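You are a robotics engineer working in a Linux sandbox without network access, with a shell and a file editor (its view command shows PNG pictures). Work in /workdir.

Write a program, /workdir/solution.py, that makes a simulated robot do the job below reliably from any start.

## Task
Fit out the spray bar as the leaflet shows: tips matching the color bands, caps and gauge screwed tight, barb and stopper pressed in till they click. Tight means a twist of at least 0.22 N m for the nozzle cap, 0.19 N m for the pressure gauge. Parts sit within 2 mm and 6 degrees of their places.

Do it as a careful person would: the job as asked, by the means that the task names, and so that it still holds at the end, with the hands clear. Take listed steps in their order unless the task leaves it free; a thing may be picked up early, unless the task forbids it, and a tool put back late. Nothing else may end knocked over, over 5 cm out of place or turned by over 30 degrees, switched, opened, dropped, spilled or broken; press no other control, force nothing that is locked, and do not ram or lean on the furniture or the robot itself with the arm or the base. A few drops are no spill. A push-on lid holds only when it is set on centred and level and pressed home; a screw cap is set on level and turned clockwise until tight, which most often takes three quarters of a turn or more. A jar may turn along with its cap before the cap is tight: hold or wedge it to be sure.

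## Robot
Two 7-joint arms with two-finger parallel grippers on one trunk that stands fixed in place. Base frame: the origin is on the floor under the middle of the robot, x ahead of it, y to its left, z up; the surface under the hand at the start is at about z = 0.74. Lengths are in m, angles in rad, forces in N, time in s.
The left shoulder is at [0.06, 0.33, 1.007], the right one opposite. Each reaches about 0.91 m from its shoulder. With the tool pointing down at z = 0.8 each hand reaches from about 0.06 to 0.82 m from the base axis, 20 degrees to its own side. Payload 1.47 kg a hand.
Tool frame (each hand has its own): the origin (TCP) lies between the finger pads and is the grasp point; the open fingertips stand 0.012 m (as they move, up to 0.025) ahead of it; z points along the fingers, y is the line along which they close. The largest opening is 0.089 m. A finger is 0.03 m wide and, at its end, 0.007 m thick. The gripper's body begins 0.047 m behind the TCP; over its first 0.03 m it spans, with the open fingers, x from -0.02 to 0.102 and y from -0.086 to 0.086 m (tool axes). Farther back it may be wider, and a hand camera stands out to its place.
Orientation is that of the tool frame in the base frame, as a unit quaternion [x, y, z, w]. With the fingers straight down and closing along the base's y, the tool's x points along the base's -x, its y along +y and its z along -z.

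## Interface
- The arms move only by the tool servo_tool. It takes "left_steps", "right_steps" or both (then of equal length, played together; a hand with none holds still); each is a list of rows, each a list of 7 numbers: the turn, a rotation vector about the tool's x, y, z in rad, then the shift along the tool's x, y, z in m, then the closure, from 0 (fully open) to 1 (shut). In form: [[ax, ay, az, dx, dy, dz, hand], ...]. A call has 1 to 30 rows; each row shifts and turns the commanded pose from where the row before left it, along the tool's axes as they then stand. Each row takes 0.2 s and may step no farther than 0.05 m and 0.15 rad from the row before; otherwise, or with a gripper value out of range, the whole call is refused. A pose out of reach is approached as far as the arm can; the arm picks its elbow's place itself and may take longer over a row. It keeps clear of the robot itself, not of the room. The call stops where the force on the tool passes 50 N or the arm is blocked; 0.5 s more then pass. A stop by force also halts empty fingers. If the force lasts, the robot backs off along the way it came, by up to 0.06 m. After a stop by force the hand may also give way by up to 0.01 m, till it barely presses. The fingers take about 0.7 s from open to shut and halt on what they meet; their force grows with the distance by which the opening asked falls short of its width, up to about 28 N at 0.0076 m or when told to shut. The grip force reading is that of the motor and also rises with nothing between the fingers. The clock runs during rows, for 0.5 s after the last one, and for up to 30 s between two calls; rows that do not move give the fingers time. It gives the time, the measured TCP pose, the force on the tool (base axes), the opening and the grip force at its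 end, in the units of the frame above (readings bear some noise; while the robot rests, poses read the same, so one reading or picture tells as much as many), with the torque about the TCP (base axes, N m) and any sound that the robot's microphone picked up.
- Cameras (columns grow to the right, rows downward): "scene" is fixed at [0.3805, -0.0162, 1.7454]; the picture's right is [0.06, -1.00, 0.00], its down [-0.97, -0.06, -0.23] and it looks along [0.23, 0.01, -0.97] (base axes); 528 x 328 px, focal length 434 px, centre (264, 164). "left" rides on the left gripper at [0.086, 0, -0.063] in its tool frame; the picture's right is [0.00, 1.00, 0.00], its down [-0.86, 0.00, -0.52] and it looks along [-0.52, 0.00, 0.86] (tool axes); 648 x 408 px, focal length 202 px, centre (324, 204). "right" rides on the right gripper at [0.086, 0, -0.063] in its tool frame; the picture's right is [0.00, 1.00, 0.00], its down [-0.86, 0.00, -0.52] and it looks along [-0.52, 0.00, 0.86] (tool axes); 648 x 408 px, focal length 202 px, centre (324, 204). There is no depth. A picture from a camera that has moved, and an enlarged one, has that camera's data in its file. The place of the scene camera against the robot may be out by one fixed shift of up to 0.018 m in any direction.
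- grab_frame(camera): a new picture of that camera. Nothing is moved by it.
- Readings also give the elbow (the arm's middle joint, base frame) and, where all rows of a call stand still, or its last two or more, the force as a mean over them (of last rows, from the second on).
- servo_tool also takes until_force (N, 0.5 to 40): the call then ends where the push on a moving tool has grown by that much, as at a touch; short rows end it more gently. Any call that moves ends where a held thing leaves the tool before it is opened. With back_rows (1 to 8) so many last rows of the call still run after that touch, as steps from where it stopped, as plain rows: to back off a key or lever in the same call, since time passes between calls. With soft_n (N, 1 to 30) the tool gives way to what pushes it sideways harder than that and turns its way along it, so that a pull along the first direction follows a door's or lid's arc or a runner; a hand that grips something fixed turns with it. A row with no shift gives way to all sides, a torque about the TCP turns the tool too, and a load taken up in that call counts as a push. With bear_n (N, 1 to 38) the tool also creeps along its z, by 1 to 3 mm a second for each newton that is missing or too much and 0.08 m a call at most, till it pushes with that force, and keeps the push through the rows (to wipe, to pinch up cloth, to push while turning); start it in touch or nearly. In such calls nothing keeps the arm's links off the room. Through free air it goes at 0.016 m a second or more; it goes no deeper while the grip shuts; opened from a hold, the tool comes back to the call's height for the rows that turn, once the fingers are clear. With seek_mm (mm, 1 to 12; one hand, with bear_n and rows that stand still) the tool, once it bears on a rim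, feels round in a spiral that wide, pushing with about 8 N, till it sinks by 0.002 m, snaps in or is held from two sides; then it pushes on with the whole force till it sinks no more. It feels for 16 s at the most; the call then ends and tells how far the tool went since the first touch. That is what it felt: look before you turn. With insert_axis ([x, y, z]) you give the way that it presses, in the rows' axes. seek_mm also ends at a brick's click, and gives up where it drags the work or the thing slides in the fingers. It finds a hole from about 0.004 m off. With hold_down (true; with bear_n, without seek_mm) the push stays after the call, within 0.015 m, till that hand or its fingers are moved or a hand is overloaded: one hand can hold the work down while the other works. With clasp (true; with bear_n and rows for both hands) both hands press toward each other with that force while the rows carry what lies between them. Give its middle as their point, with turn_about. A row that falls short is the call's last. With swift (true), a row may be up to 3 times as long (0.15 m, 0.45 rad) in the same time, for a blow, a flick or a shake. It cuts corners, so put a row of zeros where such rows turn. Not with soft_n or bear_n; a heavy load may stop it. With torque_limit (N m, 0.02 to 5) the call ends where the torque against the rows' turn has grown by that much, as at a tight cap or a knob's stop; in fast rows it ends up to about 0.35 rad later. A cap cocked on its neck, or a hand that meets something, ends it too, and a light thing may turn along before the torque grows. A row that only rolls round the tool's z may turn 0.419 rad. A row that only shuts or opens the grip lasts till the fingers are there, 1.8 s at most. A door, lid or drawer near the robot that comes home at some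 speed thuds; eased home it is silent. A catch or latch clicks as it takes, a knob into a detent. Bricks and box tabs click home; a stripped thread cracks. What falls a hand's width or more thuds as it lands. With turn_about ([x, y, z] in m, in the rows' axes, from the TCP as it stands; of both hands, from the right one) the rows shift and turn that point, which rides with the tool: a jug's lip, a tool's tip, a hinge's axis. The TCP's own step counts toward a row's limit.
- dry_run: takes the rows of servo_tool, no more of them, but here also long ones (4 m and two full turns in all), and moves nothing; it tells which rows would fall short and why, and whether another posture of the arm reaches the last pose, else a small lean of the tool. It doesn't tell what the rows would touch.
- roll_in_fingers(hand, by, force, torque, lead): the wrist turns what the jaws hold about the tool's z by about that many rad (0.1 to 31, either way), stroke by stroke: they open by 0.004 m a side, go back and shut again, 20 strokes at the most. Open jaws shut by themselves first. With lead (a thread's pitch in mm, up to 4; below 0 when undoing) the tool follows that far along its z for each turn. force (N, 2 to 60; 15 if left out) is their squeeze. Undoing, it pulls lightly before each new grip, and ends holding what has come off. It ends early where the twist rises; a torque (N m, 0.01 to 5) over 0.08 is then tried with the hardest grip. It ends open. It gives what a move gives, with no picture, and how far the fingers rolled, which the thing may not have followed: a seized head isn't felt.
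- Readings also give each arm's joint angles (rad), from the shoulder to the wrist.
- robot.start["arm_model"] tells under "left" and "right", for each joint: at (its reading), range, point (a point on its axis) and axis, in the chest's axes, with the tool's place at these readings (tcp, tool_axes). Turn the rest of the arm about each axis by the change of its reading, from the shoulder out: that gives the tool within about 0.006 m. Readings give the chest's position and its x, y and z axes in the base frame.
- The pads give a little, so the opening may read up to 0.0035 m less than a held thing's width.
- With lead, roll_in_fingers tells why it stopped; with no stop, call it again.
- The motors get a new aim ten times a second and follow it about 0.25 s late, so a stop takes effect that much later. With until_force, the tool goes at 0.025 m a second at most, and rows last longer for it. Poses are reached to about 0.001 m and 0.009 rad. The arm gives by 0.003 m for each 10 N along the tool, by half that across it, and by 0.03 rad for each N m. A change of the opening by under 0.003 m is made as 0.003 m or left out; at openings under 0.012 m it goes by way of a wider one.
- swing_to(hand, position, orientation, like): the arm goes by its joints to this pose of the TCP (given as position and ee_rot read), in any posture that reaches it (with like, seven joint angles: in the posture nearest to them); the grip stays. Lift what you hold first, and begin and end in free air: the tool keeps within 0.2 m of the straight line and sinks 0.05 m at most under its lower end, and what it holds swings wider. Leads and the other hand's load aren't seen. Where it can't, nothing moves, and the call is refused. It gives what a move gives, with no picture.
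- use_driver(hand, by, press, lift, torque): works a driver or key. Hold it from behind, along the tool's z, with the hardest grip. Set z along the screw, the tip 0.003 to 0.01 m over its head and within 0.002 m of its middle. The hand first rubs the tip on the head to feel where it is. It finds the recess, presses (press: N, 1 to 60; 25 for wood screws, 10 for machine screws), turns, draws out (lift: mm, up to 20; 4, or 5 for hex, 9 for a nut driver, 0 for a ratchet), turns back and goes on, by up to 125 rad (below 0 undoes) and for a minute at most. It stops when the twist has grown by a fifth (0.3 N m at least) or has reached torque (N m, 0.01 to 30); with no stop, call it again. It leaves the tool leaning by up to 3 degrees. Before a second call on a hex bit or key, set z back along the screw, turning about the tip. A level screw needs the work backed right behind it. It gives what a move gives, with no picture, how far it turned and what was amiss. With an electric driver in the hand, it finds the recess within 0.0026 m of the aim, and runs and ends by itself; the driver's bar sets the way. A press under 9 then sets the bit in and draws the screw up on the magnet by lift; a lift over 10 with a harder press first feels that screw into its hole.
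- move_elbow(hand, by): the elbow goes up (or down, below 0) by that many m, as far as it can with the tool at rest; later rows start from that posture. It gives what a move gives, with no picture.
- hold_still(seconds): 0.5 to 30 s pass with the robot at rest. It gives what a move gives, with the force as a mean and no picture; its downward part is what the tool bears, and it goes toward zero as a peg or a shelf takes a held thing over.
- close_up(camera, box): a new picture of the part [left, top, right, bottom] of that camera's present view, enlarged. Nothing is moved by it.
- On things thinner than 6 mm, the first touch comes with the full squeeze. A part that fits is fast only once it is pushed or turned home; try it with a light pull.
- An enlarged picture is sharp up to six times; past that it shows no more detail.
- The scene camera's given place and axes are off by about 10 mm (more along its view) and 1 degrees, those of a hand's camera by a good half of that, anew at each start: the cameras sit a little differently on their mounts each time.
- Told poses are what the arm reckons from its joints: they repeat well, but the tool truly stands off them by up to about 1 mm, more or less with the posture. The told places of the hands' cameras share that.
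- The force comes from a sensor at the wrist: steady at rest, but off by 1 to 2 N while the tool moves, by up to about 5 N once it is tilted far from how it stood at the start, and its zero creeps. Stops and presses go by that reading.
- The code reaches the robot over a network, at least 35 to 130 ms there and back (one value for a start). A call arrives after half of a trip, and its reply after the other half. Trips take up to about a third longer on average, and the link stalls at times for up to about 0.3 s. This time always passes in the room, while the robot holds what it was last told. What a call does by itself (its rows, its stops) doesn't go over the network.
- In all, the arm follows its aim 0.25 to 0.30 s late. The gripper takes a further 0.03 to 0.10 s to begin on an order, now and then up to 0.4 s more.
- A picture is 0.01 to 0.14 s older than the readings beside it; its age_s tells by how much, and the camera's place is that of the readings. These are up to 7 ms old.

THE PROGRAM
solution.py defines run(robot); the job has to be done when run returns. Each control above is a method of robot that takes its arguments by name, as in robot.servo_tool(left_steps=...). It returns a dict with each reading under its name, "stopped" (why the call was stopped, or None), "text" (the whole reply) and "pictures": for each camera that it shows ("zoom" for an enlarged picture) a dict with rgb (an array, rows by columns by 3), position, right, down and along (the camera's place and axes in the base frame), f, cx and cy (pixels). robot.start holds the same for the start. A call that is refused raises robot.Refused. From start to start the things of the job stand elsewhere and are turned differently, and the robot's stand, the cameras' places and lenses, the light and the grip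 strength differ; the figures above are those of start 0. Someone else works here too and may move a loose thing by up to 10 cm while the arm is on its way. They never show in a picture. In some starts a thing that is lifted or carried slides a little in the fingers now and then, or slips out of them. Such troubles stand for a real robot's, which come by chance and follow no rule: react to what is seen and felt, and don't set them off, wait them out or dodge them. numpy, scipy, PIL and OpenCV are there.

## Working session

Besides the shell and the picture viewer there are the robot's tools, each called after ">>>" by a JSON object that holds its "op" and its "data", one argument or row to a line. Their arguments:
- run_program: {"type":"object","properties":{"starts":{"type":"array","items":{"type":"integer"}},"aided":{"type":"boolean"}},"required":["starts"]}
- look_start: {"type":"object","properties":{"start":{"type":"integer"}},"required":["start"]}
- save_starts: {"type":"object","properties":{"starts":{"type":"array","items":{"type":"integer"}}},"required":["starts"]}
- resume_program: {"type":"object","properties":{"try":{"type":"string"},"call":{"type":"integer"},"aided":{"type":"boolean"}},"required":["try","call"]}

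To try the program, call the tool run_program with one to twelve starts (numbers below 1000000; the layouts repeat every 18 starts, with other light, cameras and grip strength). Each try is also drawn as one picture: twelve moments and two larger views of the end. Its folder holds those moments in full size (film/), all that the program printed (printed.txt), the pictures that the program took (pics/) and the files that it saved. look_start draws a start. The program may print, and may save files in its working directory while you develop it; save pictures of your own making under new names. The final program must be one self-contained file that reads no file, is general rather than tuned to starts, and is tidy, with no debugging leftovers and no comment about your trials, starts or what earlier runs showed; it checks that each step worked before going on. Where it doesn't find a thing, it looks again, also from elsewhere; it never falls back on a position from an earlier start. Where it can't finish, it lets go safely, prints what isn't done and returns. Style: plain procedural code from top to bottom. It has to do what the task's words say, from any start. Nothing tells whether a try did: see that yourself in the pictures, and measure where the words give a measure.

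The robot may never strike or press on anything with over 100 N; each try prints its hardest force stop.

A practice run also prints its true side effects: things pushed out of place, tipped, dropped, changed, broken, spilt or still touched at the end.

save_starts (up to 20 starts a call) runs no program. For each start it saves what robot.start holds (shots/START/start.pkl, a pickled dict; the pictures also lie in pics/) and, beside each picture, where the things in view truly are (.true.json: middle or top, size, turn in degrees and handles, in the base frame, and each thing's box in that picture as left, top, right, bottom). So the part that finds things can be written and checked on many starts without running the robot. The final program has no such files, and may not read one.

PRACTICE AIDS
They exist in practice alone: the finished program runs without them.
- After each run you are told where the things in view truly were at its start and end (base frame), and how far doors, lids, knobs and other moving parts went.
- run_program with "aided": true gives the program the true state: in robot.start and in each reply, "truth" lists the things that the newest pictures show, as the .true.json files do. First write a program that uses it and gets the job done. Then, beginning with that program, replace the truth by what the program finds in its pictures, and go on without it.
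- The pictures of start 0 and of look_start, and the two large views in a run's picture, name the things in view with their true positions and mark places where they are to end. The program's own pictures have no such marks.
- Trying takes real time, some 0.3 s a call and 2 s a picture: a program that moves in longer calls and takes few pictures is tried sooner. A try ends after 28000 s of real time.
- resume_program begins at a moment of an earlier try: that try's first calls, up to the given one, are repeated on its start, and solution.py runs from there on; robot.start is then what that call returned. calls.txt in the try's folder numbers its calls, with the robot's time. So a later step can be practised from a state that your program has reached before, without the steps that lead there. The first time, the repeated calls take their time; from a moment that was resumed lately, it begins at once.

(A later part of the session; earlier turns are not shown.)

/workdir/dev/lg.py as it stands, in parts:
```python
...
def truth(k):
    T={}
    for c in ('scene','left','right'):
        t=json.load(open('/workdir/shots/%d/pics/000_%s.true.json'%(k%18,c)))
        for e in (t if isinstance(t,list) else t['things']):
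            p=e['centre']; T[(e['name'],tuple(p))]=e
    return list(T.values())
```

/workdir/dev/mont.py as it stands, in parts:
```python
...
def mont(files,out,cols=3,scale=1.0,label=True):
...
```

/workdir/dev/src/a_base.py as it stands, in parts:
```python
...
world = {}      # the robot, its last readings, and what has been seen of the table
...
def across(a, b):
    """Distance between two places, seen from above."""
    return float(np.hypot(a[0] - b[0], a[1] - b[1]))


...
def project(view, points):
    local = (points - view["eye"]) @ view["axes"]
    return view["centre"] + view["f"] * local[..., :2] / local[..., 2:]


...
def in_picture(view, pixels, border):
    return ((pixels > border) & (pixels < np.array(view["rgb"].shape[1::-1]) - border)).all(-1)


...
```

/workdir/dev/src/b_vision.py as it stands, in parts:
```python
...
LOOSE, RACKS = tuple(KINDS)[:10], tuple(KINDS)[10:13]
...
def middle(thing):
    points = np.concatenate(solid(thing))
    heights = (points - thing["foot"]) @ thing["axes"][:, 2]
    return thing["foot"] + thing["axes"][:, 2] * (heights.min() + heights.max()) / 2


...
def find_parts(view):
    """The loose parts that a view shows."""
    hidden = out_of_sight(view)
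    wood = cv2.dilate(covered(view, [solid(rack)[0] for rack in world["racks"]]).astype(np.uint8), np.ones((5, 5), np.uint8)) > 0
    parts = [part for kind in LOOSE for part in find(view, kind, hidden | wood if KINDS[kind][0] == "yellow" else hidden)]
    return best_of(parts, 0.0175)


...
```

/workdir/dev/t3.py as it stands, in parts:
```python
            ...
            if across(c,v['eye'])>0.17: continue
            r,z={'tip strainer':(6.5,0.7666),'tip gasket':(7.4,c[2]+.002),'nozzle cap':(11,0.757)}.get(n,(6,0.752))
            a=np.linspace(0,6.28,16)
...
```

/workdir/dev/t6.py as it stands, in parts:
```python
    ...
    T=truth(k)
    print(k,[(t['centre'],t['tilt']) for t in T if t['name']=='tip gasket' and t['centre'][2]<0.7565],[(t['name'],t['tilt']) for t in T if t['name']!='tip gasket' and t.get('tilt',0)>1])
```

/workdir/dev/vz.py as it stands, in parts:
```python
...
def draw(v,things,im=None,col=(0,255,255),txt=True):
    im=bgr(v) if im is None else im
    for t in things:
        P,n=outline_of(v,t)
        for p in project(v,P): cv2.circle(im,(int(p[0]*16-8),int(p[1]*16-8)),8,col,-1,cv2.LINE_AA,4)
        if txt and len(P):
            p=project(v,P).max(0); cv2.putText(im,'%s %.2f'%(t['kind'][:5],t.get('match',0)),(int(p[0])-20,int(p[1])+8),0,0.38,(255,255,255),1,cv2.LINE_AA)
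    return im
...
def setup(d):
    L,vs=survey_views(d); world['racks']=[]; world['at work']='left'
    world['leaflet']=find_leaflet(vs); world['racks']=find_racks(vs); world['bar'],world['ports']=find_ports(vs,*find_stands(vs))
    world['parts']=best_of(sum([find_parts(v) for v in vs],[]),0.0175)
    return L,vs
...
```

```bash
cd /workdir && cat dev/src/c_plan.py dev/src/d_look.py
```

```text
# ---------------------------------------------------------------- choosing how to take and place a part

# Per kind, in mm: how deep its foot ends under the port's rim, and how far over its foot the fingers
# must stay to let it in.
SEATS = {"strainer": (33.3, 17), "gasket": (6.7, -1), "tip": (2.7, 5.5), "cap": (12.5, 1), "gauge": (10, 16),
         "barb": (14, 15), "stopper": (13, 7)}
SCREWED = ("cap", "gauge")
JAW_ROOM = 6 * MM
MARGINS = (1.5, 3.5, 7.0)
HEADINGS = np.arange(-180, 180, 10) * DEG


def seat_of(kind):
    return np.array(SEATS[kind.split()[-1]]) * MM


def grips_for(kind):
    """The sound ways to hold a kind of part between the pads.

    Each has the tool's lean while the part is upright, the part's foot in the tool frame, the width
    held, how well the pads cover it, and the height of the fingers' lowest corner over the foot.
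    """
    known = world.setdefault("grips", {})
    if kind not in known:
        pieces = [(np.abs(piece[:, 0]).max(), piece[:, 2].min(), piece[:, 2].max())
                  for piece in KINDS[kind][1] + KINDS[kind][2]]
        grid = np.meshgrid(np.arange(-180, 180, 5) * DEG, np.arange(-28, 29, 2) * MM, np.arange(-45.5, 50) * MM)
        lean, ahead, lowest = (values.reshape(-1, 1) for values in grid)
        high = lowest + finger_drop(lean, fingertip(2 * radius_of(kind)))
        width, cover, tip = np.zeros((3, len(lean)))

        def depth(s, h, end):
            x, z = (s - ahead) * np.cos(lean) + (h - high) * np.sin(lean), (s - ahead) * np.sin(lean) - (h - high) * np.cos(lean)
            return np.minimum(0.015 - np.abs(x), np.minimum(end - 0.001 - z, z - end + 0.037))

        for radius, bottom, top in sorted(pieces, key=lambda piece: (piece[0], piece[2] - piece[1])):
            end = fingertip(2 * radius)
            section = np.meshgrid(np.linspace(-radius, radius, 7), (bottom, top))
            touched = (depth(section[0].ravel(), section[1].ravel(), end) > -1.5 * MM).any(1)
            held = np.clip(depth(0, np.linspace(bottom, top, 7)[1:-1], end) / min(3 * MM, 0.3 * (top - bottom) + 1e-9), 0, 1).mean(1)
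            touched |= held > 0
            width[touched], tip[touched] = 2 * radius, end
            cover[touched] = held[touched] * (top - bottom > 2.5 * MM)
        lean, ahead, high = lean[:, 0], ahead[:, 0], high[:, 0]
        foot = np.column_stack([-ahead * np.cos(lean) - high * np.sin(lean), 0 * lean, high * np.cos(lean) - ahead * np.sin(lean)])
        grips = {"lean": lean, "foot": foot, "width": width, "cover": cover, "tip": tip, "ahead": ahead,
                 "lowest": high - finger_drop(lean, tip)}
        known[kind] = {name: values[cover > 0.3] for name, values in grips.items()}
    return known[kind]


def finger_drop(lean, tip):
    """How far the fingers' lowest corner lies under the TCP."""
    return (tip - 0.5 * MM) * np.cos(lean) + 15.5 * MM * np.abs(np.sin(lean))


def skin(piece, spacing):
    """Points all over a box."""
    low, high = piece.min(0), piece.max(0)
    points = np.stack(np.meshgrid(*[np.linspace(a, b, int((b - a) / spacing) + 2) for a, b in zip(low, high)]), -1).reshape(-1, 3)
    return points[(np.isclose(points, low) | np.isclose(points, high)).any(1)]


def gripper_points(width):
    """Points on the fingers, shut on that width and opened, and points on the rest of the hand."""
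    known = world.setdefault("skins", {})
    if width not in known:
        opened = gripper_pieces(width + JAW_ROOM)
        known[width] = (np.concatenate([skin(piece, 0.004) for piece in opened[:4] + gripper_pieces(width)[:2]]),
                        np.concatenate([skin(piece, 0.012) for piece in opened[4:]]))
    return known[width]


def obstacles(without):
    """The pieces of all that stands on the table, but for one loose part or one port's neck."""
    things = [thing for thing in world["racks"] + world["parts"] if thing is not without]
    pieces = [piece for thing in things for piece in solid(thing)]
    pieces += [piece for peg in pegs() if without is None or across(peg["foot"], without["foot"]) > 3 * MM for piece in placed(peg, PEG)]
    fitted = [piece for piece in fitted_pieces()
              if without is None or "holds" not in without or across(piece.mean(0), without["foot"]) > 0.01 or piece[:, 2].max() < TABLE + 0.05]
    return pieces + fitted + world["leaflet"]


def height_maps(centre, pieces):
    """Heights around a place in cells of 1 mm, once for each of the margins."""
    corner = centre[:2] - 0.35
    heights = np.full((700, 700), TABLE, np.float32)
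    for piece in sorted(pieces, key=lambda piece: piece[:, 2].max()):
        cells = np.round((piece[:, 1::-1] - corner[::-1]) / MM).astype(np.int32)
        cv2.fillConvexPoly(heights, cv2.convexHull(cells), float(piece[:, 2].max()))
    discs = [cv2.getStructuringElement(cv2.MORPH_ELLIPSE, (int(2 * margin + 1.5) | 1,) * 2) for margin in MARGINS]
    return corner, [cv2.dilate(heights, disc) for disc in discs]


def room_under(maps, margin, points):
    """For each set of points, the least height by which they clear what is under them."""
    corner, layers = maps
    cells = np.clip(np.round((points[..., :2] - corner) / MM).astype(int), 0, 699)
    return (points[..., 2] - layers[margin][cells[..., 0], cells[..., 1]]).min(-1)


def stances(thing):
    """The headings from which a thing can be held, each with the difference from its upright lean."""
    axis = thing["axes"][:, 2]
    tilt, heading = np.arccos(np.clip(axis[2], -1, 1)), np.arctan2(axis[1], axis[0])
    if abs(axis[2]) > 0.995:
        return HEADINGS, np.full(len(HEADINGS), -tilt)
    return np.array([heading, heading + np.pi]), np.array([-tilt, tilt])


def can_stand(thing, grips, floor):
    """Which grips leave the tool at a workable lean with the fingers over the floor."""
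    good = np.zeros(len(grips["lean"]), bool)
    for offset in set(stances(thing)[1]):
        lean = wrap(grips["lean"] + offset)
        height = thing["foot"][2] - grips["foot"][:, 0] * np.sin(lean) + grips["foot"][:, 2] * np.cos(lean)
        good |= (lean > -38 * DEG) & (lean < 68 * DEG) & (height - finger_drop(lean, grips["tip"]) > floor + 0.3 * MM)
    return good


def stance_costs(thing, grip, maps):
    """The tool poses that hold a thing with that grip, and for each hand what speaks against them."""
    headings, offsets = stances(thing)
    leans = wrap(grip["lean"] + offsets)
    axes = np.array([tool_axes(heading, lean) for heading, lean in zip(headings, leans)])
    places = thing["foot"] - axes @ grip["foot"]
    fingers, body = (places[:, None] + points @ axes.transpose(0, 2, 1) for points in gripper_points(grip["width"]))
    tight = [room_under(maps, margin, fingers) < 0.2 * MM for margin in range(3)]
    cost = np.select(tight, [np.inf, 2.0, 0.7], 0.0) + np.interp(room_under(maps, 2, body), (0.002, 0.003, 0.012), (1e3, 1.5, 0))
    costs = {}
    for hand in SIDE:
        under_wrist = wrist_places(hand, places, axes)[:, None] + np.r_[RING[::3] * 0.04 - UP * 0.05, [-UP * 0.065]]
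        askew = np.abs(wrap(headings - outward(hand, thing["foot"])))
        costs[hand] = (cost + np.interp(stretch(hand, places, axes), (0.22, 0.27, 0.6, 0.637, 0.638), (1e3, 0, 0, 1.5, 1e3))
                       + np.where((room_under(maps, 2, under_wrist) < 0.008) | (leans < -38 * DEG) | (leans > 68 * DEG), 1e3, 0)
                       + 0.5 * askew + 2.0 * np.maximum(leans, 0) * np.sin(np.minimum(askew, np.pi / 2)) ** 2 * (leans > 0.6))
    return [(place, heading, lean) for place, heading, lean in zip(places, headings, leans)], costs


def stroke_around(costs, best):
    """How many heading steps are free on either side of the best one, up to 60 degrees."""
    return [next(step for step in range(1, 8) if step == 7 or costs[(best + way * step) % len(costs)] > 5) - 1 for way in (1, -1)]


def plan_move(part, goal, port=None, hands=tuple(SIDE)):
    """The best hand, grip and tool poses to bring a part to a goal pose, or None."""
    kind = part["kind"]
    grips = grips_for(kind)
    depth, least = seat_of(kind)
    usable = can_stand(part, grips, floor_at(middle(part))) & can_stand(goal, grips, TABLE)
    base = 4 * (1 - grips["cover"]) + np.abs(grips["ahead"]) / 0.03
    if port:
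        usable &= (grips["lowest"] >= least) & (grips["lean"] > -1 * DEG)
        base = base + np.abs(grips["lean"] - 32 * DEG) / (20 * DEG) + (grips["lowest"] - least) / 0.02 * (kind not in ("strainer", "gasket"))
        base = base + np.maximum(0, least + 0.003 - grips["lowest"]) / 0.003 * (kind == "strainer")
    else:
        base = base + np.abs(wrap(grips["lean"] + stances(part)[1][0])) / (90 * DEG)
    here, there = height_maps(part["foot"], obstacles(part)), height_maps(goal["foot"], obstacles(port or part))
    best, tried = {"cost": 12.0}, set()
    for index in np.flatnonzero(usable)[np.argsort(base[usable])]:
        grip = {name: values[index] for name, values in grips.items()}
        alike = (grip["lean"], round(grip["ahead"] / 0.004), round(grip["lowest"] / 0.003))
        if base[index] >= best["cost"] or len(tried) > 400:
            break
        if alike in tried:
            continue
        tried.add(alike)
        picks, pick_costs = stance_costs(part, grip, here)
        if min(pick_costs[hand].min() for hand in hands) + base[index] >= best["cost"]:
            continue
        sunk = 0 if not port else depth if kind in SCREWED else min(depth, grip["lowest"] - 0.001)
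        puts, put_costs = stance_costs(dict(goal, foot=goal["foot"] - UP * sunk), grip, there)
        for hand in hands:
            pick, put = pick_costs[hand].argmin(), put_costs[hand].argmin()
            cost = base[index] + pick_costs[hand][pick] + put_costs[hand][put] + 0.5 * (hand != world["at work"])
            stroke = stroke_around(put_costs[hand], put) if port and kind in SCREWED else (6, 6)
            cost += np.interp(sum(stroke), (3, 4, 10), (1e3, 2, 0))
            if cost < best["cost"]:
                best = {"cost": cost, "hand": hand, "grip": grip, "pick": picks[pick], "put": puts[put],
                        "stroke": (puts[put][1] + stroke[0] * 10 * DEG, puts[put][1] - stroke[1] * 10 * DEG)}
    return best if "hand" in best else None


def plan_fitting(part, port):
    return plan_move(part, {"kind": part["kind"], "foot": port["foot"], "axes": np.eye(3)}, port)


def free_spots():
    """Three places on the bare table that both hands reach easily, the best first."""
    corner, layers = height_maps(np.array([0.5, 0.0]), obstacles(None))
    room = cv2.distanceTransform((layers[0] < TABLE + MM).astype(np.uint8), cv2.DIST_L2, 5) * MM
    spots = []
    for spot in np.mgrid[0.38:0.63:0.01, -0.26:0.27:0.01].reshape(2, -1).T:
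        row, column = ((spot - corner) / MM).astype(int)
        spots.append((min(room[row, column], 0.08) - 0.15 * across(spot, (0.5, 0)), spot))
    kept = []
    for _, spot in sorted(spots, key=lambda entry: -entry[0]):
        if len(kept) < 3 and all(across(spot, other) > 0.08 for other in kept):
            kept.append(spot)
    return kept


def rests_at(spot, kind):
    """Poses in which a part can be left on a spot of the table."""
    for tilt in KINDS[kind][3][:1 if kind in ("gasket", "gauge") else 2]:
        for heading in (0, 35 * DEG, -35 * DEG) if tilt else (0,):
            rest = resting(kind, tilt * DEG, heading, TABLE)
            yield dict(rest, foot=rest["foot"] + np.r_[spot - middle(rest)[:2], 0])


def plan_relay(part, port):
    """The best move to a free spot from which the part can be brought to its port, or None."""
    plans = []
    for spot in free_spots():
        for rest in rests_at(spot, part["kind"]):
            first = plan_move(part, rest)
            if first:
                second = plan_fitting(rest, port)
                plans.append(dict(first, rest=rest, cost=first["cost"] + (second["cost"] if second else 20)))
        if any(plan["cost"] < 8 for plan in plans):
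            break
    return min(plans, key=lambda plan: plan["cost"], default=None)


# ---------------------------------------------------------------- looking around

def put_to_work(hand):
    """One hand works at a time; the other waits at its side of the table."""
    if world["at work"] != hand:
        park(OTHER[hand])
        world["at work"] = hand
    for lean in (31 * DEG, 40 * DEG, 22 * DEG):
        if "table" in arms[hand] and arms[hand]["calibrated"]:
            return
        travel(hand, (np.array([0.5 + lean / 10, 0.42 * SIDE[hand], 1.02]), 0.0, lean))
        arms[hand]["calibrated"] = calibrate(hand)


def look_down(hand, spot, height, heading, zoom, shift=(0, 0)):
    """A picture of a spot of the table from that high over it, or over a place beside it."""
    put_to_work(hand)
    eye = np.r_[spot[:2] + shift, TABLE + height]
    for lean in (14 * DEG, 22 * DEG, 30 * DEG):
        axes = tool_axes(heading, lean)
        pose = (eye - axes @ CAMERA_PLACE, heading, lean)
        if stretch(hand, pose[0], axes) < 0.63:
            break
    travel(hand, within_reach(hand, pose))
    return view_of(hand, np.r_[spot[:2], TABLE], zoom)


def survey(shift):
    """Pictures of the whole table."""
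    spots = {"left": [(0.46, 0.3), (0.74, 0.3)], "right": [(0.46, -0.3), (0.74, -0.3), (0.74, 0.0), (0.46, 0.0)]}
    return [look_down(hand, np.array(spot), 0.38, 0.0, 1.7, shift)
            for hand in (world["at work"], OTHER[world["at work"]]) for spot in spots[hand]]


def take_in_the_table():
    """Find the leaflet, the racks, the bar and the loose parts."""
    for shift in ((0, 0), (-0.06, 0.07), (-0.03, -0.08)):
        views = survey(shift)
        stands = find_stands(views)
        if stands:
            front = look_down(world["at work"], stands[0], 0.3, 0.0, 1.7, (-0.2, shift[1]))
            found = find_ports(views + [front], *stands)
            world.update(leaflet=find_leaflet(views), racks=[])
            world["racks"] = find_racks(views)
            if found:
                world["bar"], world["ports"] = found
                world["parts"] = best_of([part for view in views for part in find_parts(view)], 0.0175)
                if pegs():
                    return
    if "bar" not in world:
        raise Trouble("the bar and its colour bands were not found")


def look_closely(hand, spot, shift=(0, 0)):
    """Bring what is known of the parts around a spot up to date; returns those now seen."""
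    view = look_down(hand, spot, 0.25, outward(hand, spot), 2.3, shift)
    seen = [dict(part, close=True) for part in find_parts(view)]
    world["parts"] = seen + [part for part in world["parts"] if not in_plain_sight(view, part)
                             and all(across(middle(part), middle(new)) > 0.0175 for new in seen)]
    return seen
```

```bash
cd /workdir && cat dev/src/e_job.py dev/xl.py dev/src/z_log.py dev/x7.py dev/mk.sh
```

```text
# ---------------------------------------------------------------- taking and placing

PITCH = 1.45 * MM / (2 * np.pi)
TIGHT = {"cap": 0.35, "gauge": 0.32}


def in_the_hand(hand):
    """The held part's pose in the room."""
    (place, axes), held = tool_pose(hand), arms[hand]["held"]
    return {"kind": held["kind"], "foot": place + axes @ held["foot"], "axes": axes @ held["axes"]}


def against_the_hand(hand, part):
    """A part's pose in the tool frame."""
    place, axes = tool_pose(hand)
    return {"kind": part["kind"], "foot": (part["foot"] - place) @ axes, "axes": axes.T @ part["axes"]}


def holding(hand):
    held = arms[hand]["held"]
    return held is not None and held["width"] - 2.5 * MM < opening(hand) < held["width"] + 4 * MM


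def in_the_clear(pose, width):
    """The pose, raised as far as need be for the hand to clear everything."""
    points = pose[0] + np.concatenate(gripper_points(width)) @ tool_axes(*pose[1:]).T
    return raised(pose, max(0.0, 4 * MM - room_under(height_maps(pose[0], obstacles(None)), 1, points)))


def come_down(hand, pose):
    """Travel to a pose in free air, the last part straight down and ready for a touch."""
    travel(hand, pose)
    if lower_to(hand, pose[0][2], slow=0):
        raise Trouble("the %s hand met something on its way down" % hand)


def pick_up(part, plan):
    """Grip a part as planned and lift it."""
    hand, grip, kind = plan["hand"], plan["grip"], part["kind"]
    put_to_work(hand)
    arms[hand]["closure"] = 1 - (grip["width"] + JAW_ROOM) / FULL_OPEN
    pick = unwound(hand, plan["pick"])
    corner = pick[0][2] - finger_drop(pick[2], grip["tip"])
    come_down(hand, raised(pick, max(0.02, TABLE + 0.052 - corner)))
    seen = fit(view_of(hand, middle(part), 3.5 if radius_of(kind) > 0.012 else 5), part, ON_A_FLOOR, (4, 2, 1, 0.6))
    note("hover", kind, (middle(seen) - middle(part)) / MM, seen["match"])
    if seen["match"] < 0.3 or across(middle(seen), middle(part)) > 6 * MM:
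        raise Trouble("the %s is not where it was seen" % kind)
    turn = wrap(stances(seen)[0][0] - stances(part)[0][0])
    pick = orbit((pick[0] + seen["foot"] - part["foot"], *pick[1:]), seen["foot"], turn)
    settle(hand, raised(pick, aim(hand)[0][2] - pick[0][2]), 0.8 * MM, 2)
    on_the_floor = corner < floor_at(middle(part)) + MM and kind == "gasket"
    touched = lower_to(hand, pick[0][2] - 4 * MM * on_the_floor, 4.0, 4 * MM + 4 * MM * on_the_floor)
    note("down", touched, (tool_pose(hand)[0] - pick[0]) / MM, reading(hand, "wrist_force"))
    if touched and tool_pose(hand)[0][2] > pick[0][2] + 2 * MM:
        raise Trouble("the fingers met something beside the " + kind)
    if not touched:
        settle(hand, pick, 0.7 * MM, 3)
    width = set_jaws(hand, grip["width"] - 3.5 * MM if kind == "gasket" else 0)
    note("shut", width / MM, reading(hand, "grasp_force"), reading(hand, "wrist_force"))
    if not grip["width"] - 2.5 * MM < width < grip["width"] + 2.5 * MM:
        raise Trouble("the jaws did not shut on the " + kind)
    held = against_the_hand(hand, seen)
    axis = unit(held["axes"][:, 2] * (1, 0, 1))
    arms[hand]["held"] = {"kind": kind, "width": width, "foot": held["foot"] * (1, 0, 1),
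                          "axes": np.column_stack([np.cross((0, 1, 0), axis), (0, 1, 0), axis])}
    world["parts"] = [other for other in world["parts"] if other is not part]
    glide(hand, raised(aim(hand), 0.02), stride=0.005)


def see_held(hand):
    """Measure how the part lies in the fingers; its height and tilt change only if it has clearly slid."""
    part, (_, heading, _) = in_the_hand(hand), aim(hand)
    size = radius_of(part["kind"])
    view = view_of(hand, middle(part), 2.5 if size > 0.02 else 3.5 if size > 0.01 else 5)
    sideways = level(heading + np.pi / 2)
    flat = [shift(level(heading), 0.004), shift(sideways, 0.002)]
    still = fit(view, part, flat, (3, 1.5, 0.8, 0.4))
    slid = fit(view, part, flat + [shift(UP, 0.005), twist(sideways, 8 * DEG)], (5, 3, 1.5, 0.8, 0.4))
    tilt = (slid["axes"][:, 2] - part["axes"][:, 2]) @ level(heading)
    note("held", part["kind"], (still["foot"] - part["foot"]) @ tool_axes(heading, 0) / MM, still["match"], "slid", (slid["foot"] - part["foot"]) @ tool_axes(heading, 0) * (1, 1, -1) / MM, np.degrees(tilt), slid["match"], opening(hand) / MM)
    clearly = abs(slid["foot"][2] - part["foot"][2]) > 2.5 * MM or abs(tilt) > 3 * DEG
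    seen = slid if clearly and slid["match"] > still["match"] + 0.05 else still
    if not holding(hand):
        raise Trouble("the %s has slipped out" % part["kind"])
    arms[hand]["held"].update(against_the_hand(hand, seen))


def see_port(hand, port):
    """The middle of a port's rim as this hand sees it from where it stands."""
    view = view_of(hand, port["foot"], 6)
    seen = fit(view, port, ON_A_FLOOR[:2], (3, 1.5, 0.8, 0.4))
    note("port", port["kind"], (seen["foot"] - port["foot"]) / MM, seen["match"])
    return seen["foot"]


def upright_over(hand, foot, heading):
    """The tool pose that holds the part upright with its foot at that place."""
    held = arms[hand]["held"]
    lean = np.arctan2(held["axes"][0, 2], -held["axes"][2, 2])
    return foot - tool_axes(heading, lean) @ held["foot"], heading, lean


def present(hand, port, heading):
    """Hold the part next to its port, measure both from the one pose, and bring it over the port."""
    kind = arms[hand]["held"]["kind"]
    over = UP * (0.022 if kind == "cap" else 0.008)
    beside = upright_over(hand, port["foot"] + over - level(heading) * (radius_of(kind) + 0.017), heading)
    come_down(hand, in_the_clear(beside, round(opening(hand), 3)))
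    see_held(hand)
    port["foot"] = see_port(hand, port)
    pose = upright_over(hand, port["foot"] + over, aim(hand)[1])
    glide(hand, raised(pose, max(0, aim(hand)[0][2] - pose[0][2])))
    settle(hand, pose)


def depth_in(hand, port):
    return port["foot"][2] - in_the_hand(hand)["foot"][2]


def push_down(hand, port, depth, force):
    """Lower the held part to that depth under the rim, or till the push has grown by that force."""
    way = depth - depth_in(hand, port) + force / 1500
    return lower_to(hand, aim(hand)[0][2] - way, force, min(way, force / 1500 + 0.005))


def let_go(hand):
    set_jaws(hand, opening(hand) + JAW_ROOM)
    arms[hand]["held"] = None
    glide(hand, raised(aim(hand), 0.03), stride=0.008)


def set_down(hand, rest, put):
    """Leave the held part on the table."""
    come_down(hand, raised(put, 0.03))
    part = in_the_hand(hand)
    lower_to(hand, aim(hand)[0][2] - (np.concatenate(solid(part))[:, 2].min() - TABLE) - 8 * MM, 3.0, 14 * MM)
    note("set", (in_the_hand(hand)["foot"] - rest["foot"]) / MM)
    let_go(hand)
    world["parts"].append(rest)


def twist_on(hand, port):
    """The torque about a port's axis that the wrist feels, counterclockwise from above."""
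    lever = tool_pose(hand)[0] - port["foot"]
    return (reading(hand, "wrist_torque") + np.cross(lever, reading(hand, "wrist_force")))[2]


def turn_about_port(hand, port, start, by, step, **options):
    """Swing the tool about a port's axis, following the thread; returns why it stopped short, or None."""
    turns = np.linspace(0, by, int(abs(by) / step) + 2)[1:]
    return follow(hand, [raised(orbit(start, port["foot"], turn), turn * PITCH) for turn in turns], **options)


def as_measured(hand):
    """The pose in which the tool stands, and so the one in which it pushes least."""
    place, axes = tool_pose(hand)
    return place, aim(hand)[1] + wrap(np.arctan2(axes[0, 1], -axes[1, 1]) - aim(hand)[1]), aim(hand)[2]


def screw_tight(hand, port, stroke, idle):
    """Turn the held part clockwise, stroke by stroke, till it takes the wanted twist; returns the angle."""
    held, (first, last), home = arms[hand]["held"], stroke, aim(hand)
    turned = 0.0
    while turned < 8 * 2 * np.pi:
        start = as_measured(hand)
        stopped = turn_about_port(hand, port, raised(start, -2.5 * MM * (turned < 2 * np.pi)), last - start[1], 0.1, free=False, torque_limit=0.14)
        note("turn", np.degrees(turned + start[1] - as_measured(hand)[1]), (tool_pose(hand)[0] - home[0]) / MM, reading(hand, "wrist_force"), twist_on(hand, port) - idle, bool(stopped))
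        while stopped and aim(hand)[1] > last - 10 * DEG:
            follow(hand, [orbit(aim(hand), port["foot"], -1.5 * DEG)] * 2, free=False)
            twist = twist_on(hand, port) - idle
            note("step", twist, extra()[:50])
            if twist > TIGHT[held["kind"]]:
                return turned + start[1] - aim(hand)[1]
        turned += start[1] - aim(hand)[1]
        set_jaws(hand, held["width"] + 9 * MM)
        regrip = raised(orbit(home, port["foot"], first - home[1]), -turned * PITCH)
        follow(hand, [orbit(regrip, port["foot"], turn) for turn in np.linspace(aim(hand)[1] - first, 0, 18)[1:]])
        settle(hand, regrip, MM, 1)
        set_jaws(hand, 0)
    raise Trouble("the %s does not get tight" % held["kind"])

def fetch(kind,port):
    goal=dict(kind=kind,foot=port['foot'],axes=np.eye(3))
    part=min([p for p in world['parts'] if p['kind']==kind],key=lambda p:across(p['foot'],port['foot'])+0.1*(p['foot'][2]<0.754 and kind=='gasket'))
    plan=plan_move(part,goal,port)
    part=min([p for p in look_closely(plan['hand'],middle(part)) if p['kind']==kind],key=lambda p:across(p['foot'],part['foot']))
    plan=plan_move(part,goal,port); g=plan['grip']
    note('PLAN',kind,part['foot']*1000,plan['hand'],plan['cost'],np.degrees([plan['pick'][1],plan['pick'][2],plan['put'][1],plan['put'][2]]),np.degrees(plan['stroke']),g['lowest']*1e3,g['ahead']*1e3)
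    return plan,pick_up(part,plan)
def extra():
    import re
    return ' '.join(l for l in world['readings']['text'].split('\n') if not re.match(r'(left_|right_|clock|chest|left j|right j)',l))[:200]
def spin(hand,centre,by,step,**o):
    place,axes=tool_pose(hand); n=int(np.ceil(abs(by)/step))
    row=[*(axes.T@UP*by/n),0,0,0,arms[hand]['closure']]
    if 'bear_n' in o: o['insert_axis']=(axes.T@-UP).tolist()
    r=ask('servo_tool',**{hand+'_steps':[row]*n},turn_about=((centre-place)@axes).tolist(),**o)
    take_stock(hand); return r['stopped']
def begin(robot):
    world.update({"robot": robot, "readings": robot.start, "at work": None})
    for hand in SIDE:
        lens = robot.start["pictures"][hand]
        arms[hand] = {"aim": (None, -np.pi * SIDE[hand], 0.0), "closure": 0.0, "eye": CAMERA_PLACE, "eye_axes": CAMERA_AXES, "held": None,
                      "lens": {"f": lens["f"], "centre": np.array([lens["cx"], lens["cy"]]), "size": np.array(lens["rgb"].shape[1::-1])}}
        take_stock(hand)
    put_to_work("left")
    take_in_the_table()


# ================= DEV ONLY =================
import pickle as _pk, time as _time, traceback as _tb, base64 as _b64, zlib as _zl, copy as _cp
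_LOG=[]; _VIEWS=[]; _NP=[0]; _NOTES=[]; _CHK={}
def note(*a):
    print('%4.0f'%world['readings']['clock'],len(_LOG),*[np.round(x,2).tolist() if isinstance(x,(float,np.ndarray,np.floating)) else x for x in a])
def checkpoint(**extra):
    _CHK[len(_LOG)]=_pk.dumps(({k:v for k,v in world.items() if k not in('robot','readings','grips','skins')},arms,extra))
def restore(robot):
    w,a,extra=_pk.loads(_zl.decompress(_b64.b64decode(_STATE)))
    world.update(w); arms.update(a); world.update(robot=robot,readings=robot.start)
    return extra
_ask=ask
def ask(control, **a):
    try: r=_ask(control, **a)
    except Exception as e:
        _LOG.append((control,a,{'text':'REFUSED '+str(e),'_pics':{}})); raise
    rec={k:v for k,v in r.items() if k not in('pictures',)}
    rec['_pics']={c:{k:v for k,v in p.items() if k!='rgb'} for c,p in (r.get('pictures') or {}).items()}
    if rec['_pics']: rec['_n']=_NP[0]; _NP[0]+=1
    _LOG.append((control,a,rec)); return r
_take_view=take_view
def take_view(hand, box):
    v=_take_view(hand, box)
    import sys
    f=sys._getframe(1); names=[]
    while f and len(names)<4: names.append(f.f_code.co_name); f=f.f_back
    v['n']=_NP[0]-1
    _VIEWS.append(dict({k:x for k,x in v.items() if k!='rgb'},call=len(_LOG),stack=names))
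    return v
def _dump(robot):
    st={k:v for k,v in robot.start.items() if k!='pictures'}
    st['pictures']={c:{k:v for k,v in p.items() if k!='rgb'} for c,p in (robot.start.get('pictures') or {}).items()}
    _pk.dump(dict(log=_LOG,views=_VIEWS,start=st,notes=_NOTES,arms=arms,chk=_CHK),open('log.pkl','wb'))
_run=run
def run(robot):
    try: _run(robot)
    except Exception: print(_tb.format_exc())
    finally: _dump(robot)

def run(robot):
    begin(robot); checkpoint(tag='survey')
    from collections import Counter
    c=Counter(p['kind'] for p in world['parts']); note({k:c[k] for k in LOOSE if c[k]!=(4 if k in('strainer','gasket','cap') else 1)})
    for hand in ('right','left'):
        for p in [p for p in world['parts'] if p['kind'] in ('barb','stopper') and (middle(p)[1]>0)==(hand=='left')][:3]:
            look_closely(hand,middle(p))
        for port in (world['ports'][5:] if hand=='right' else world['ports'][:2]):
            put_to_work(hand); h=outward(hand,port['foot']); ax=tool_axes(h,45*DEG)
            travel(hand,(port['foot']+UP*0.19-level(h)*(0.06 if port['kind'] in('inlet','flush port') else 0.0)-ax@CAMERA_PLACE,h,45*DEG)); view_of(hand,port['foot'],6)
    checkpoint(tag='end')
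#!/bin/bash
cd /workdir; cat dev/src/a_base.py dev/src/b_vision.py dev/src/c_plan.py dev/src/d_look.py dev/src/e_job.py "$@" dev/src/z_log.py > solution.py && python3 -c "import ast;ast.parse(open('/workdir/solution.py').read())"
```

```bash
cd /workdir && cat dev/lg.py dev/vz.py dev/calls.py dev/pics.py dev/sum.py dev/t11.py dev/t13.py dev/mkstate.py; ls runs | tr '\n' ' '; ls runs/017_start22; nproc; free -g | head -2
```

```text
import pickle,glob,cv2,numpy as np,json,os,sys
def rundir(n):
    return sorted(glob.glob('/workdir/runs/%03d_*'%n))[0] if isinstance(n,int) else n
def load(n):
    d=rundir(n); L=pickle.load(open(d+'/log.pkl','rb'))
    fs=[f for f in sorted(glob.glob(d+'/pics/*.png'),key=lambda f:int(os.path.basename(f).split('_')[0])) if not os.path.basename(f).startswith('000_')]
    n=sum(len(r['_pics']) for c,a,r in L['log']); fs=fs[len(fs)-n:] if n else fs
    L['files']=fs; L['dir']=d; L['k']=int(d.split('start')[-1].split('_')[0])
    return L
def view(L,i):
    v=dict(L['views'][i]); v['rgb']=cv2.imread(L['files'][v['n']])[...,::-1].astype(np.float32); return v
def bgr(v): return np.ascontiguousarray(np.clip(v['rgb'],0,255)[...,::-1].astype('u1'))
def truth(k):
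    T={}
    for c in ('scene','left','right'):
        t=json.load(open('/workdir/shots/%d/pics/000_%s.true.json'%(k%18,c)))
        for e in (t if isinstance(t,list) else t['things']):
            p=e['centre']; T[(e['name'],tuple(p))]=e
    return list(T.values())
import sys; sys.path.insert(0,'/workdir/dev')
from lg import *; from mont import mont
import time
for _f in ('a_base','b_vision'): exec(open('/workdir/dev/src/%s.py'%_f).read())
def draw(v,things,im=None,col=(0,255,255),txt=True):
    im=bgr(v) if im is None else im
    for t in things:
        P,n=outline_of(v,t)
        for p in project(v,P): cv2.circle(im,(int(p[0]*16-8),int(p[1]*16-8)),8,col,-1,cv2.LINE_AA,4)
        if txt and len(P):
            p=project(v,P).max(0); cv2.putText(im,'%s %.2f'%(t['kind'][:5],t.get('match',0)),(int(p[0])-20,int(p[1])+8),0,0.38,(255,255,255),1,cv2.LINE_AA)
    return im
def survey_views(d):
    L=load(d)
    for h in SIDE:
        arms[h]=dict(L['arms'][h]); 
        if 'table' not in arms[h]:
            i=[i for i,v in enumerate(L['views']) if v['hand']==h][0]; arms[h]['table']=np.median(chroma(view(L,i)['rgb'][:80]),(0,1))
    return L,[view(L,i) for i,v in enumerate(L['views']) if v['stack'][0]=='look_down' or 'survey' in v['stack'][:4] and 'calibrate' not in v['stack']]
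exec(open('/workdir/dev/src/c_plan.py').read())
def setup(d):
    L,vs=survey_views(d); world['racks']=[]; world['at work']='left'
    world['leaflet']=find_leaflet(vs); world['racks']=find_racks(vs); world['bar'],world['ports']=find_ports(vs,*find_stands(vs))
    world['parts']=best_of(sum([find_parts(v) for v in vs],[]),0.0175)
    return L,vs
def short(p):
    if not p: return 'NONE'
    g=p['grip']
    return '%s c%.1f lean %d/%d/%d head %d/%d ahead %.0f low %.1f w %.0f cov %.2f str %d'%(p['hand'][0],p['cost'],*np.degrees([p['pick'][2],g['lean'],p['put'][2],p['pick'][1],p['put'][1]]).round(),g['ahead']*1e3,g['lowest']*1e3,g['width']*1e3,g['cover'],round(np.degrees(p['stroke'][0]-p['stroke'][1])))
exec(open('/workdir/dev/vz.py').read())
L=load(sys.argv[1] if '/' in sys.argv[1] else int(sys.argv[1])); a,b=int(sys.argv[2]),int(sys.argv[3])
import re
for i in range(a-1,min(b,len(L['log']))):
    c,arg,r=L['log'][i]
    if c=='close_up': print(i+1,'pic',r.get('_n'),arg['camera']); continue
    h='left' if 'left_steps' in arg or arg.get('hand')=='left' else 'right' if 'right_steps' in arg or arg.get('hand')=='right' else (sys.argv[4] if len(sys.argv)>4 else 'left')
    if h+'_position' not in r: print(i+1,c,r.get('text','')[:300]); continue
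    rows=np.array(arg.get(h+'_steps',[[0]*7])); R=Rotation.from_quat(r[h+'_ee_rot']).as_matrix()
    extra=[l for l in r['text'].split('\n') if not re.match(r'(left_|right_|clock|chest)',l)]
    print(i+1,'%.1f'%r['clock'],h[0],len(rows),(R@rows[:,3:6].sum(0)*1e3).round(1),{k:v for k,v in arg.items() if 'steps' not in k},(np.array(r[h+'_position'])*1e3).round(1),'h%.1f l%.1f'%(np.degrees(np.arctan2(R[0,1],-R[1,1])),np.degrees(np.arctan2(R[2,0],-R[2,2]))),'F',r[h+'_wrist_force'],'Tz',r[h+'_wrist_torque'][2],'w%.1f'%(r[h+'_gripper_width']*1e3),r[h+'_grasp_force'],' '.join(extra)[:230])
exec(open('/workdir/dev/vz.py').read())
L=load(sys.argv[1] if '/' in sys.argv[1] else int(sys.argv[1])); cols,sc=int(sys.argv[2]),float(sys.argv[3]); ims=[]
for i,v in enumerate(L['views']):
    if any((str(v['call'])==s) or (s in v['stack'][:2]) or ('-' in s and int(s.split('-')[0])<=v['call']<=int(s.split('-')[1])) for s in sys.argv[4:]):
        im=bgr(view(L,i)); cv2.putText(im,'%d %s'%(v['call'],v['stack'][1]),(4,22),0,0.7,(0,255,255),2); ims.append(im)
mont(ims,'/workdir/v/a.png',cols,sc)
exec(open('/workdir/dev/vz.py').read())
L=load(sys.argv[1] if '/' in sys.argv[1] else int(sys.argv[1])); a,b,h=int(sys.argv[2]),int(sys.argv[3]),sys.argv[4]
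r=L['log'][a-1][2]; P=np.array(r[h+'_position']); R=Rotation.from_quat(r[h+'_ee_rot']).as_matrix()
for i in range(a,b):
    c,arg,r=L['log'][i]
    if h+'_steps' not in arg: continue
    for row in arg[h+'_steps']:
        P=P+R@row[3:6]; R=R@Rotation.from_rotvec(row[:3]).as_matrix()
    M=np.array(r[h+'_position']); RM=Rotation.from_quat(r[h+'_ee_rot']).as_matrix()
    print(i+1,len(arg[h+'_steps']),(P*1e3).round(1),'meas-cmd',((M-P)*1e3).round(1),np.degrees(Rotation.from_matrix(RM@R.T).as_rotvec()).round(1),'F',r[h+'_wrist_force'],'w',r[h+'_gripper_width'],r['stopped'] and 'STOP')
exec(open('/workdir/dev/vz.py').read())
L=load(15); w,a,e=pickle.loads(L['chk'][max(L['chk'])]); world.update(w); arms.update(a); print(e)
for kind,port in (('barb',world['ports'][0]),('stopper',world['ports'][6])):
    part=[p for p in world['parts'] if p['kind']==kind][0]; print(kind,part['foot'],part['axes'][:,2],part['match'])
    t=time.time(); print(' direct',short(plan_fitting(part,port))); r=plan_relay(part,port); print(' relay',short(r),r and (r['rest']['foot'],r['rest']['axes'][:,2]),time.time()-t)
    if r: print(' then',short(plan_fitting(r['rest'],port)))
print(free_spots())
exec(open('/workdir/dev/vz.py').read())
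L=load(16); w,a,e=pickle.loads(L['chk'][56]); world.update(w); arms.update(a)
barb=[p for p in world['parts'] if p['kind']=='barb'][0]
v=[view(L,i) for i,x in enumerate(L['views']) if x['call']==54][0]
b=fit(v,barb,ON_A_FLOOR,(4,2,1,0.6)); print(b['foot'],b['axes'][:,2],b['match'])
im=cv2.resize(draw(v,[b],col=(0,0,255)),None,fx=1.4,fy=1.4)
lk=np.clip(likeness(v,'white')*100+128,0,255).astype('u1'); ct=np.clip(contrast(v,'white')*25+128,0,255).astype('u1')
# rectified along the axis
ax=b['axes'][:,2]; sd=unit(np.cross(UP,ax)); H,S=np.meshgrid(np.arange(-6,66,0.08),np.arange(-18,18,0.08))
px=project(v,b['foot']+H[...,None]*MM*ax+S[...,None]*MM*sd); R=np.dstack([sample(v['rgb'][...,c],px) for c in (2,1,0)]).astype('u1').copy()
for h in range(0,65,5): cv2.line(R,(int((h+6)/0.08),0),(int((h+6)/0.08),14),(0,255,255),1); cv2.putText(R,str(h),(int((h+6)/0.08)+2,26),0,0.4,(0,255,255))
for s in (-13,-8,8,13): cv2.line(R,(0,int((s+18)/0.08)),(900,int((s+18)/0.08)),(0,255,0),1)
out=np.zeros((1000,1820,3),'u1'); out[:im.shape[0],:im.shape[1]]=im; out[:R.shape[0],915:915+R.shape[1]]=R
out[580:988,:648]=lk[...,None]; out[580:988,660:1308]=ct[...,None]
cv2.imwrite('v/a.png',out)
print(np.round(tones(v)[220,260],2),np.round(tones(v)[160,330],2),np.round(tones(v)[200,350],2),np.round(tones(v)[30,340],2))
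# usage: mkstate.py RUN [own call number]  -> dev/state.py, prints the call to resume from
import sys; sys.path.insert(0,'/workdir/dev')
from lg import *; import base64,zlib
L=load(sys.argv[1] if '/' in sys.argv[1] else int(sys.argv[1])); total=len(open(L['dir']+'/calls.txt').read().strip().split('\n')); off=total-sum('REFUSED' not in r['text'][:8] for c,a,r in L['log'])
if len(sys.argv)<3:
    print('offset',off,[(k,pickle.loads(v)[2].get('tag','')) for k,v in L['chk'].items()]); sys.exit()
k=int(sys.argv[2]); open('/workdir/dev/state.py','w').write('\n_STATE=%r\n'%base64.b64encode(zlib.compress(L['chk'][k])))
print('resume',os.path.basename(L['dir']),'call',off+k-sum('REFUSED' in r['text'][:8] for c,a,r in L['log'][:k]))
002_start0 003_start0 004_start0 005_start9 006_start9 007_start9 008_start9 009_start8 010_start1 010_start11 010_start12 010_start2 010_start3 010_start8 011_start0 012_start0 013_start0 014_start0 015_start0 016_start0 017_start22 017_start23 017_start24 017_start25 017_start27 017_start28 017_start29 017_start31 017_start32 017_start33 017_start34 017_start35 calls.txt
film
film.png
log.pkl
pics
printed.txt
solution.py
2
               total        used        free      shared  buff/cache   available
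Mem:               3           0           3           0           0           3
```

View /workdir/start0/pics/000_scene.png

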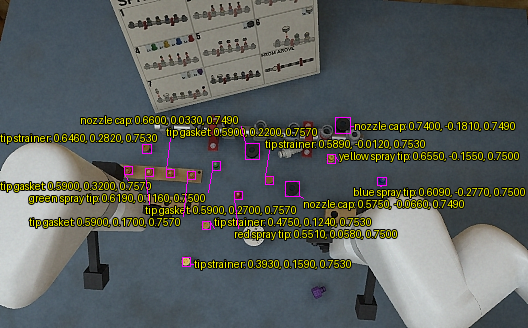

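```bash
cd /workdir && cat > dev/t14.py <<'EOF'
exec(open('/workdir/dev/vz.py').read())
import glob
NAME={'tip strainer':'strainer','tip gasket':'gasket','nozzle cap':'cap'}
def tk(n): return NAME.get(n,n.replace(' spray',''))
for d in sorted(glob.glob('/workdir/runs/017_*'))+sorted(glob.glob('/workdir/runs/010_*'))+['/workdir/runs/011_start0']:
    t=time.time(); L,vs=setup(d); T=[(tk(e['name']),np.array(e['centre'])) for e in truth(L['k'])]
    out=[]
    for p in world['parts']:
        m=middle(p); near=min(T,key=lambda e:across(e[1],m)); dd=across(near[1],m)
        tilt=round(np.degrees(np.arccos(np.clip(p['axes'][2,2],-1,1))))
        if dd>0.008 or near[0]!=p['kind'] or p['kind'] in('barb','stopper','gauge'):
            out.append('%s(%.0f,%.0f t%d m%.2f%s)'%(p['kind'],m[0]*1e3,m[1]*1e3,tilt,p['match'],' IS '+near[0] if dd<0.012 and near[0]!=p['kind'] else ''))
    miss=['%s(%.0f,%.0f)'%(k,c[0]*1e3,c[1]*1e3) for k,c in T if k in LOOSE and not any(p['kind']==k and across(middle(p),c)<0.008 for p in world['parts'])]
    print(L['k'],L['k']%18,'bar',(world['bar']['foot'][:2]*1e3).round(),round(np.degrees(np.arctan2(world['bar']['axes'][1,0],world['bar']['axes'][0,0]))),' '.join(out),'MISS',miss,'%.0fs'%(time.time()-t),flush=True)
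EOF
python3 dev/t14.py
```

```text
22 4 bar [750. -34.] 0 barb(654,-455 t97 m0.83) stopper(459,-161 t90 m0.74) gauge(768,-320 t0 m0.62) yellow tip(694,11 t0 m0.35) MISS [] 3s
23 5 bar [700. -34.] 0 barb(400,-53 t97 m0.77) stopper(613,-224 t90 m0.71) gauge(698,-413 t0 m0.48) MISS [] 3s
24 6 bar [700.  14.] 0 barb(455,-203 t97 m0.85) stopper(629,0 t90 m0.68) gauge(648,-191 t0 m0.51) cap(664,-214 t0 m0.38) yellow tip(412,298 t0 m0.36) MISS [] 3s
25 7 bar [700.  14.] 0 stopper(442,-1 t90 m0.86) barb(727,-315 t97 m0.84) strainer(366,-37 t83 m0.66) gauge(463,-245 t0 m0.47) MISS [] 3s
27 9 bar [700. -34.] 0 stopper(588,2 t90 m0.70) barb(377,-122 t97 m0.75) gauge(345,-278 t0 m0.50) yellow tip(534,-32 t0 m0.35) strainer(545,339 t0 m0.36) MISS [] 3s
28 10 bar [700. -34.] 0 barb(545,1 t97 m0.87) stopper(665,26 t90 m0.87) gauge(508,-99 t0 m0.54) strainer(455,-8 t0 m0.53) yellow tip(653,265 t0 m0.37 IS strainer) strainer(356,192 t83 m0.35) strainer(644,287 t83 m0.37) MISS ['strainer(654,266)'] 3s
29 11 bar [700.  16.] 0 stopper(699,-267 t90 m0.81) barb(467,-151 t97 m0.83) gauge(371,-99 t0 m0.55) yellow tip(398,310 t0 m0.36) MISS [] 3s
31 13 bar [798. -84.] 0 barb(648,-85 t97 m0.91) stopper(764,-351 t90 m0.84) MISS [] 3s
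32 14 bar [748.  16.] 0 strainer(476,-2 t180 m0.86 IS yellow tip) stopper(708,-334 t90 m0.83) barb(630,-206 t97 m0.83) gauge(615,-68 t0 m0.61) strainer(475,-20 t0 m0.54) strainer(473,17 t0 m0.52) MISS ['yellow tip(476,-2)'] 3s
33 15 bar [ 700. -186.] 0 barb(550,-170 t97 m0.73) stopper(675,-149 t90 m0.49) strainer(509,-283 t0 m0.52) gauge(379,-523 t0 m0.41) MISS [] 3s
34 16 bar [750. -84.] 0 barb(479,11 t97 m0.79) stopper(676,-222 t90 m0.85) gauge(556,-452 t0 m0.58) cap(573,-471 t0 m0.39) MISS [] 3s
35 17 bar [700.  16.] 0 barb(530,-351 t97 m0.88) stopper(482,-189 t90 m0.81) gauge(435,-336 t0 m0.69) MISS [] 3s
1 1 bar [698. -34.] 0 barb(425,-358 t97 m0.80) strainer(613,-196 t83 m0.72) stopper(537,-109 t90 m0.63) gauge(548,-384 t0 m0.58) strainer(603,-18 t0 m0.52) strainer(604,15 t0 m0.52) cap(566,-406 t0 m0.38) MISS [] 3s
11 11 bar [700.  16.] 0 stopper(699,-267 t90 m0.82) barb(467,-150 t97 m0.84) gauge(371,-98 t0 m0.58) yellow tip(397,311 t0 m0.35) MISS [] 3s
12 12 bar [800.  16.] 0 stopper(720,79 t90 m0.84) barb(541,151 t97 m0.83) gauge(705,-149 t0 m0.52) MISS [] 3s
2 2 bar [750. -84.] 0 barb(654,-130 t97 m0.89) stopper(689,-469 t90 m0.79) gauge(519,-79 t0 m0.53) strainer(618,323 t0 m0.54) red tip(790,-196 t0 m0.44) MISS [] 3s
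3 3 bar [ 700. -184.] 0 stopper(522,-241 t90 m0.83) barb(497,-307 t97 m0.44) gauge(419,-502 t0 m0.46) MISS [] 3s
8 8 bar [750. -36.] 0 stopper(477,-313 t90 m0.84) barb(694,-448 t97 m0.77) gauge(539,-149 t0 m0.57) MISS [] 3s
0 0 bar [698.  14.] 0 stopper(349,-142 t90 m0.83) gauge(459,11 t0 m0.59) strainer(720,-222 t0 m0.41) barb(661,-63 t97 m0.45) MISS [] 3s
```

```bash
cd /workdir && cat > dev/t15.py <<'EOF'
exec(open('/workdir/dev/vz.py').read())
ims=[]
for spec in sys.argv[1:]:
    d,x,y=spec.split(','); L,vs=setup('/workdir/runs/'+d); P=np.array([float(x)/1e3,float(y)/1e3,0.75])
    c=[v for v in vs if in_picture(v,project(v,P),25)]
    c.sort(key=lambda v:across(v['eye'],P))
    for v in c[:2]:
        im=draw(v,[p for p in find_parts(v) if across(middle(p),P)<0.06],col=(0,0,255)); p=project(v,P).astype(int); im=cv2.copyMakeBorder(im,70,70,70,70,0)[p[1]:p[1]+140,p[0]:p[0]+140]
        im=cv2.resize(im,None,fx=2.6,fy=2.6,interpolation=cv2.INTER_CUBIC); cv2.putText(im,spec[4:],(3,14),0,0.5,(0,255,255)); ims.append(im)
mont(ims,'/workdir/v/a.png',5,1.0)
EOF
python3 dev/t15.py 017_start32,476,-2 017_start28,455,-8 017_start28,653,265 017_start33,509,-283 017_start33,379,-523 010_start2,618,323 010_start2,790,-196 010_start1,603,-18 017_start33,675,-149 010_start3,497,-307; cat dev/mont.py
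```

```text
import sys,cv2,numpy as np,glob
def mont(files,out,cols=3,scale=1.0,label=True):
    ims=[]
    for f in files:
        im=cv2.imread(f) if isinstance(f,str) else f
        im=cv2.resize(im,(int(648*scale),int(408*scale)),interpolation=cv2.INTER_AREA)
        if label and isinstance(f,str): cv2.putText(im,f.split('/')[-1][:-4],(4,14),0,0.45,(0,255,255),1)
        ims.append(im)
    while len(ims)%cols: ims.append(np.zeros_like(ims[0]))
    cv2.imwrite(out,np.vstack([np.hstack(ims[i:i+cols]) for i in range(0,len(ims),cols)]))
if __name__=='__main__':
    mont(sys.argv[3:],'/workdir/v/a.png',int(sys.argv[1]),float(sys.argv[2]))
```

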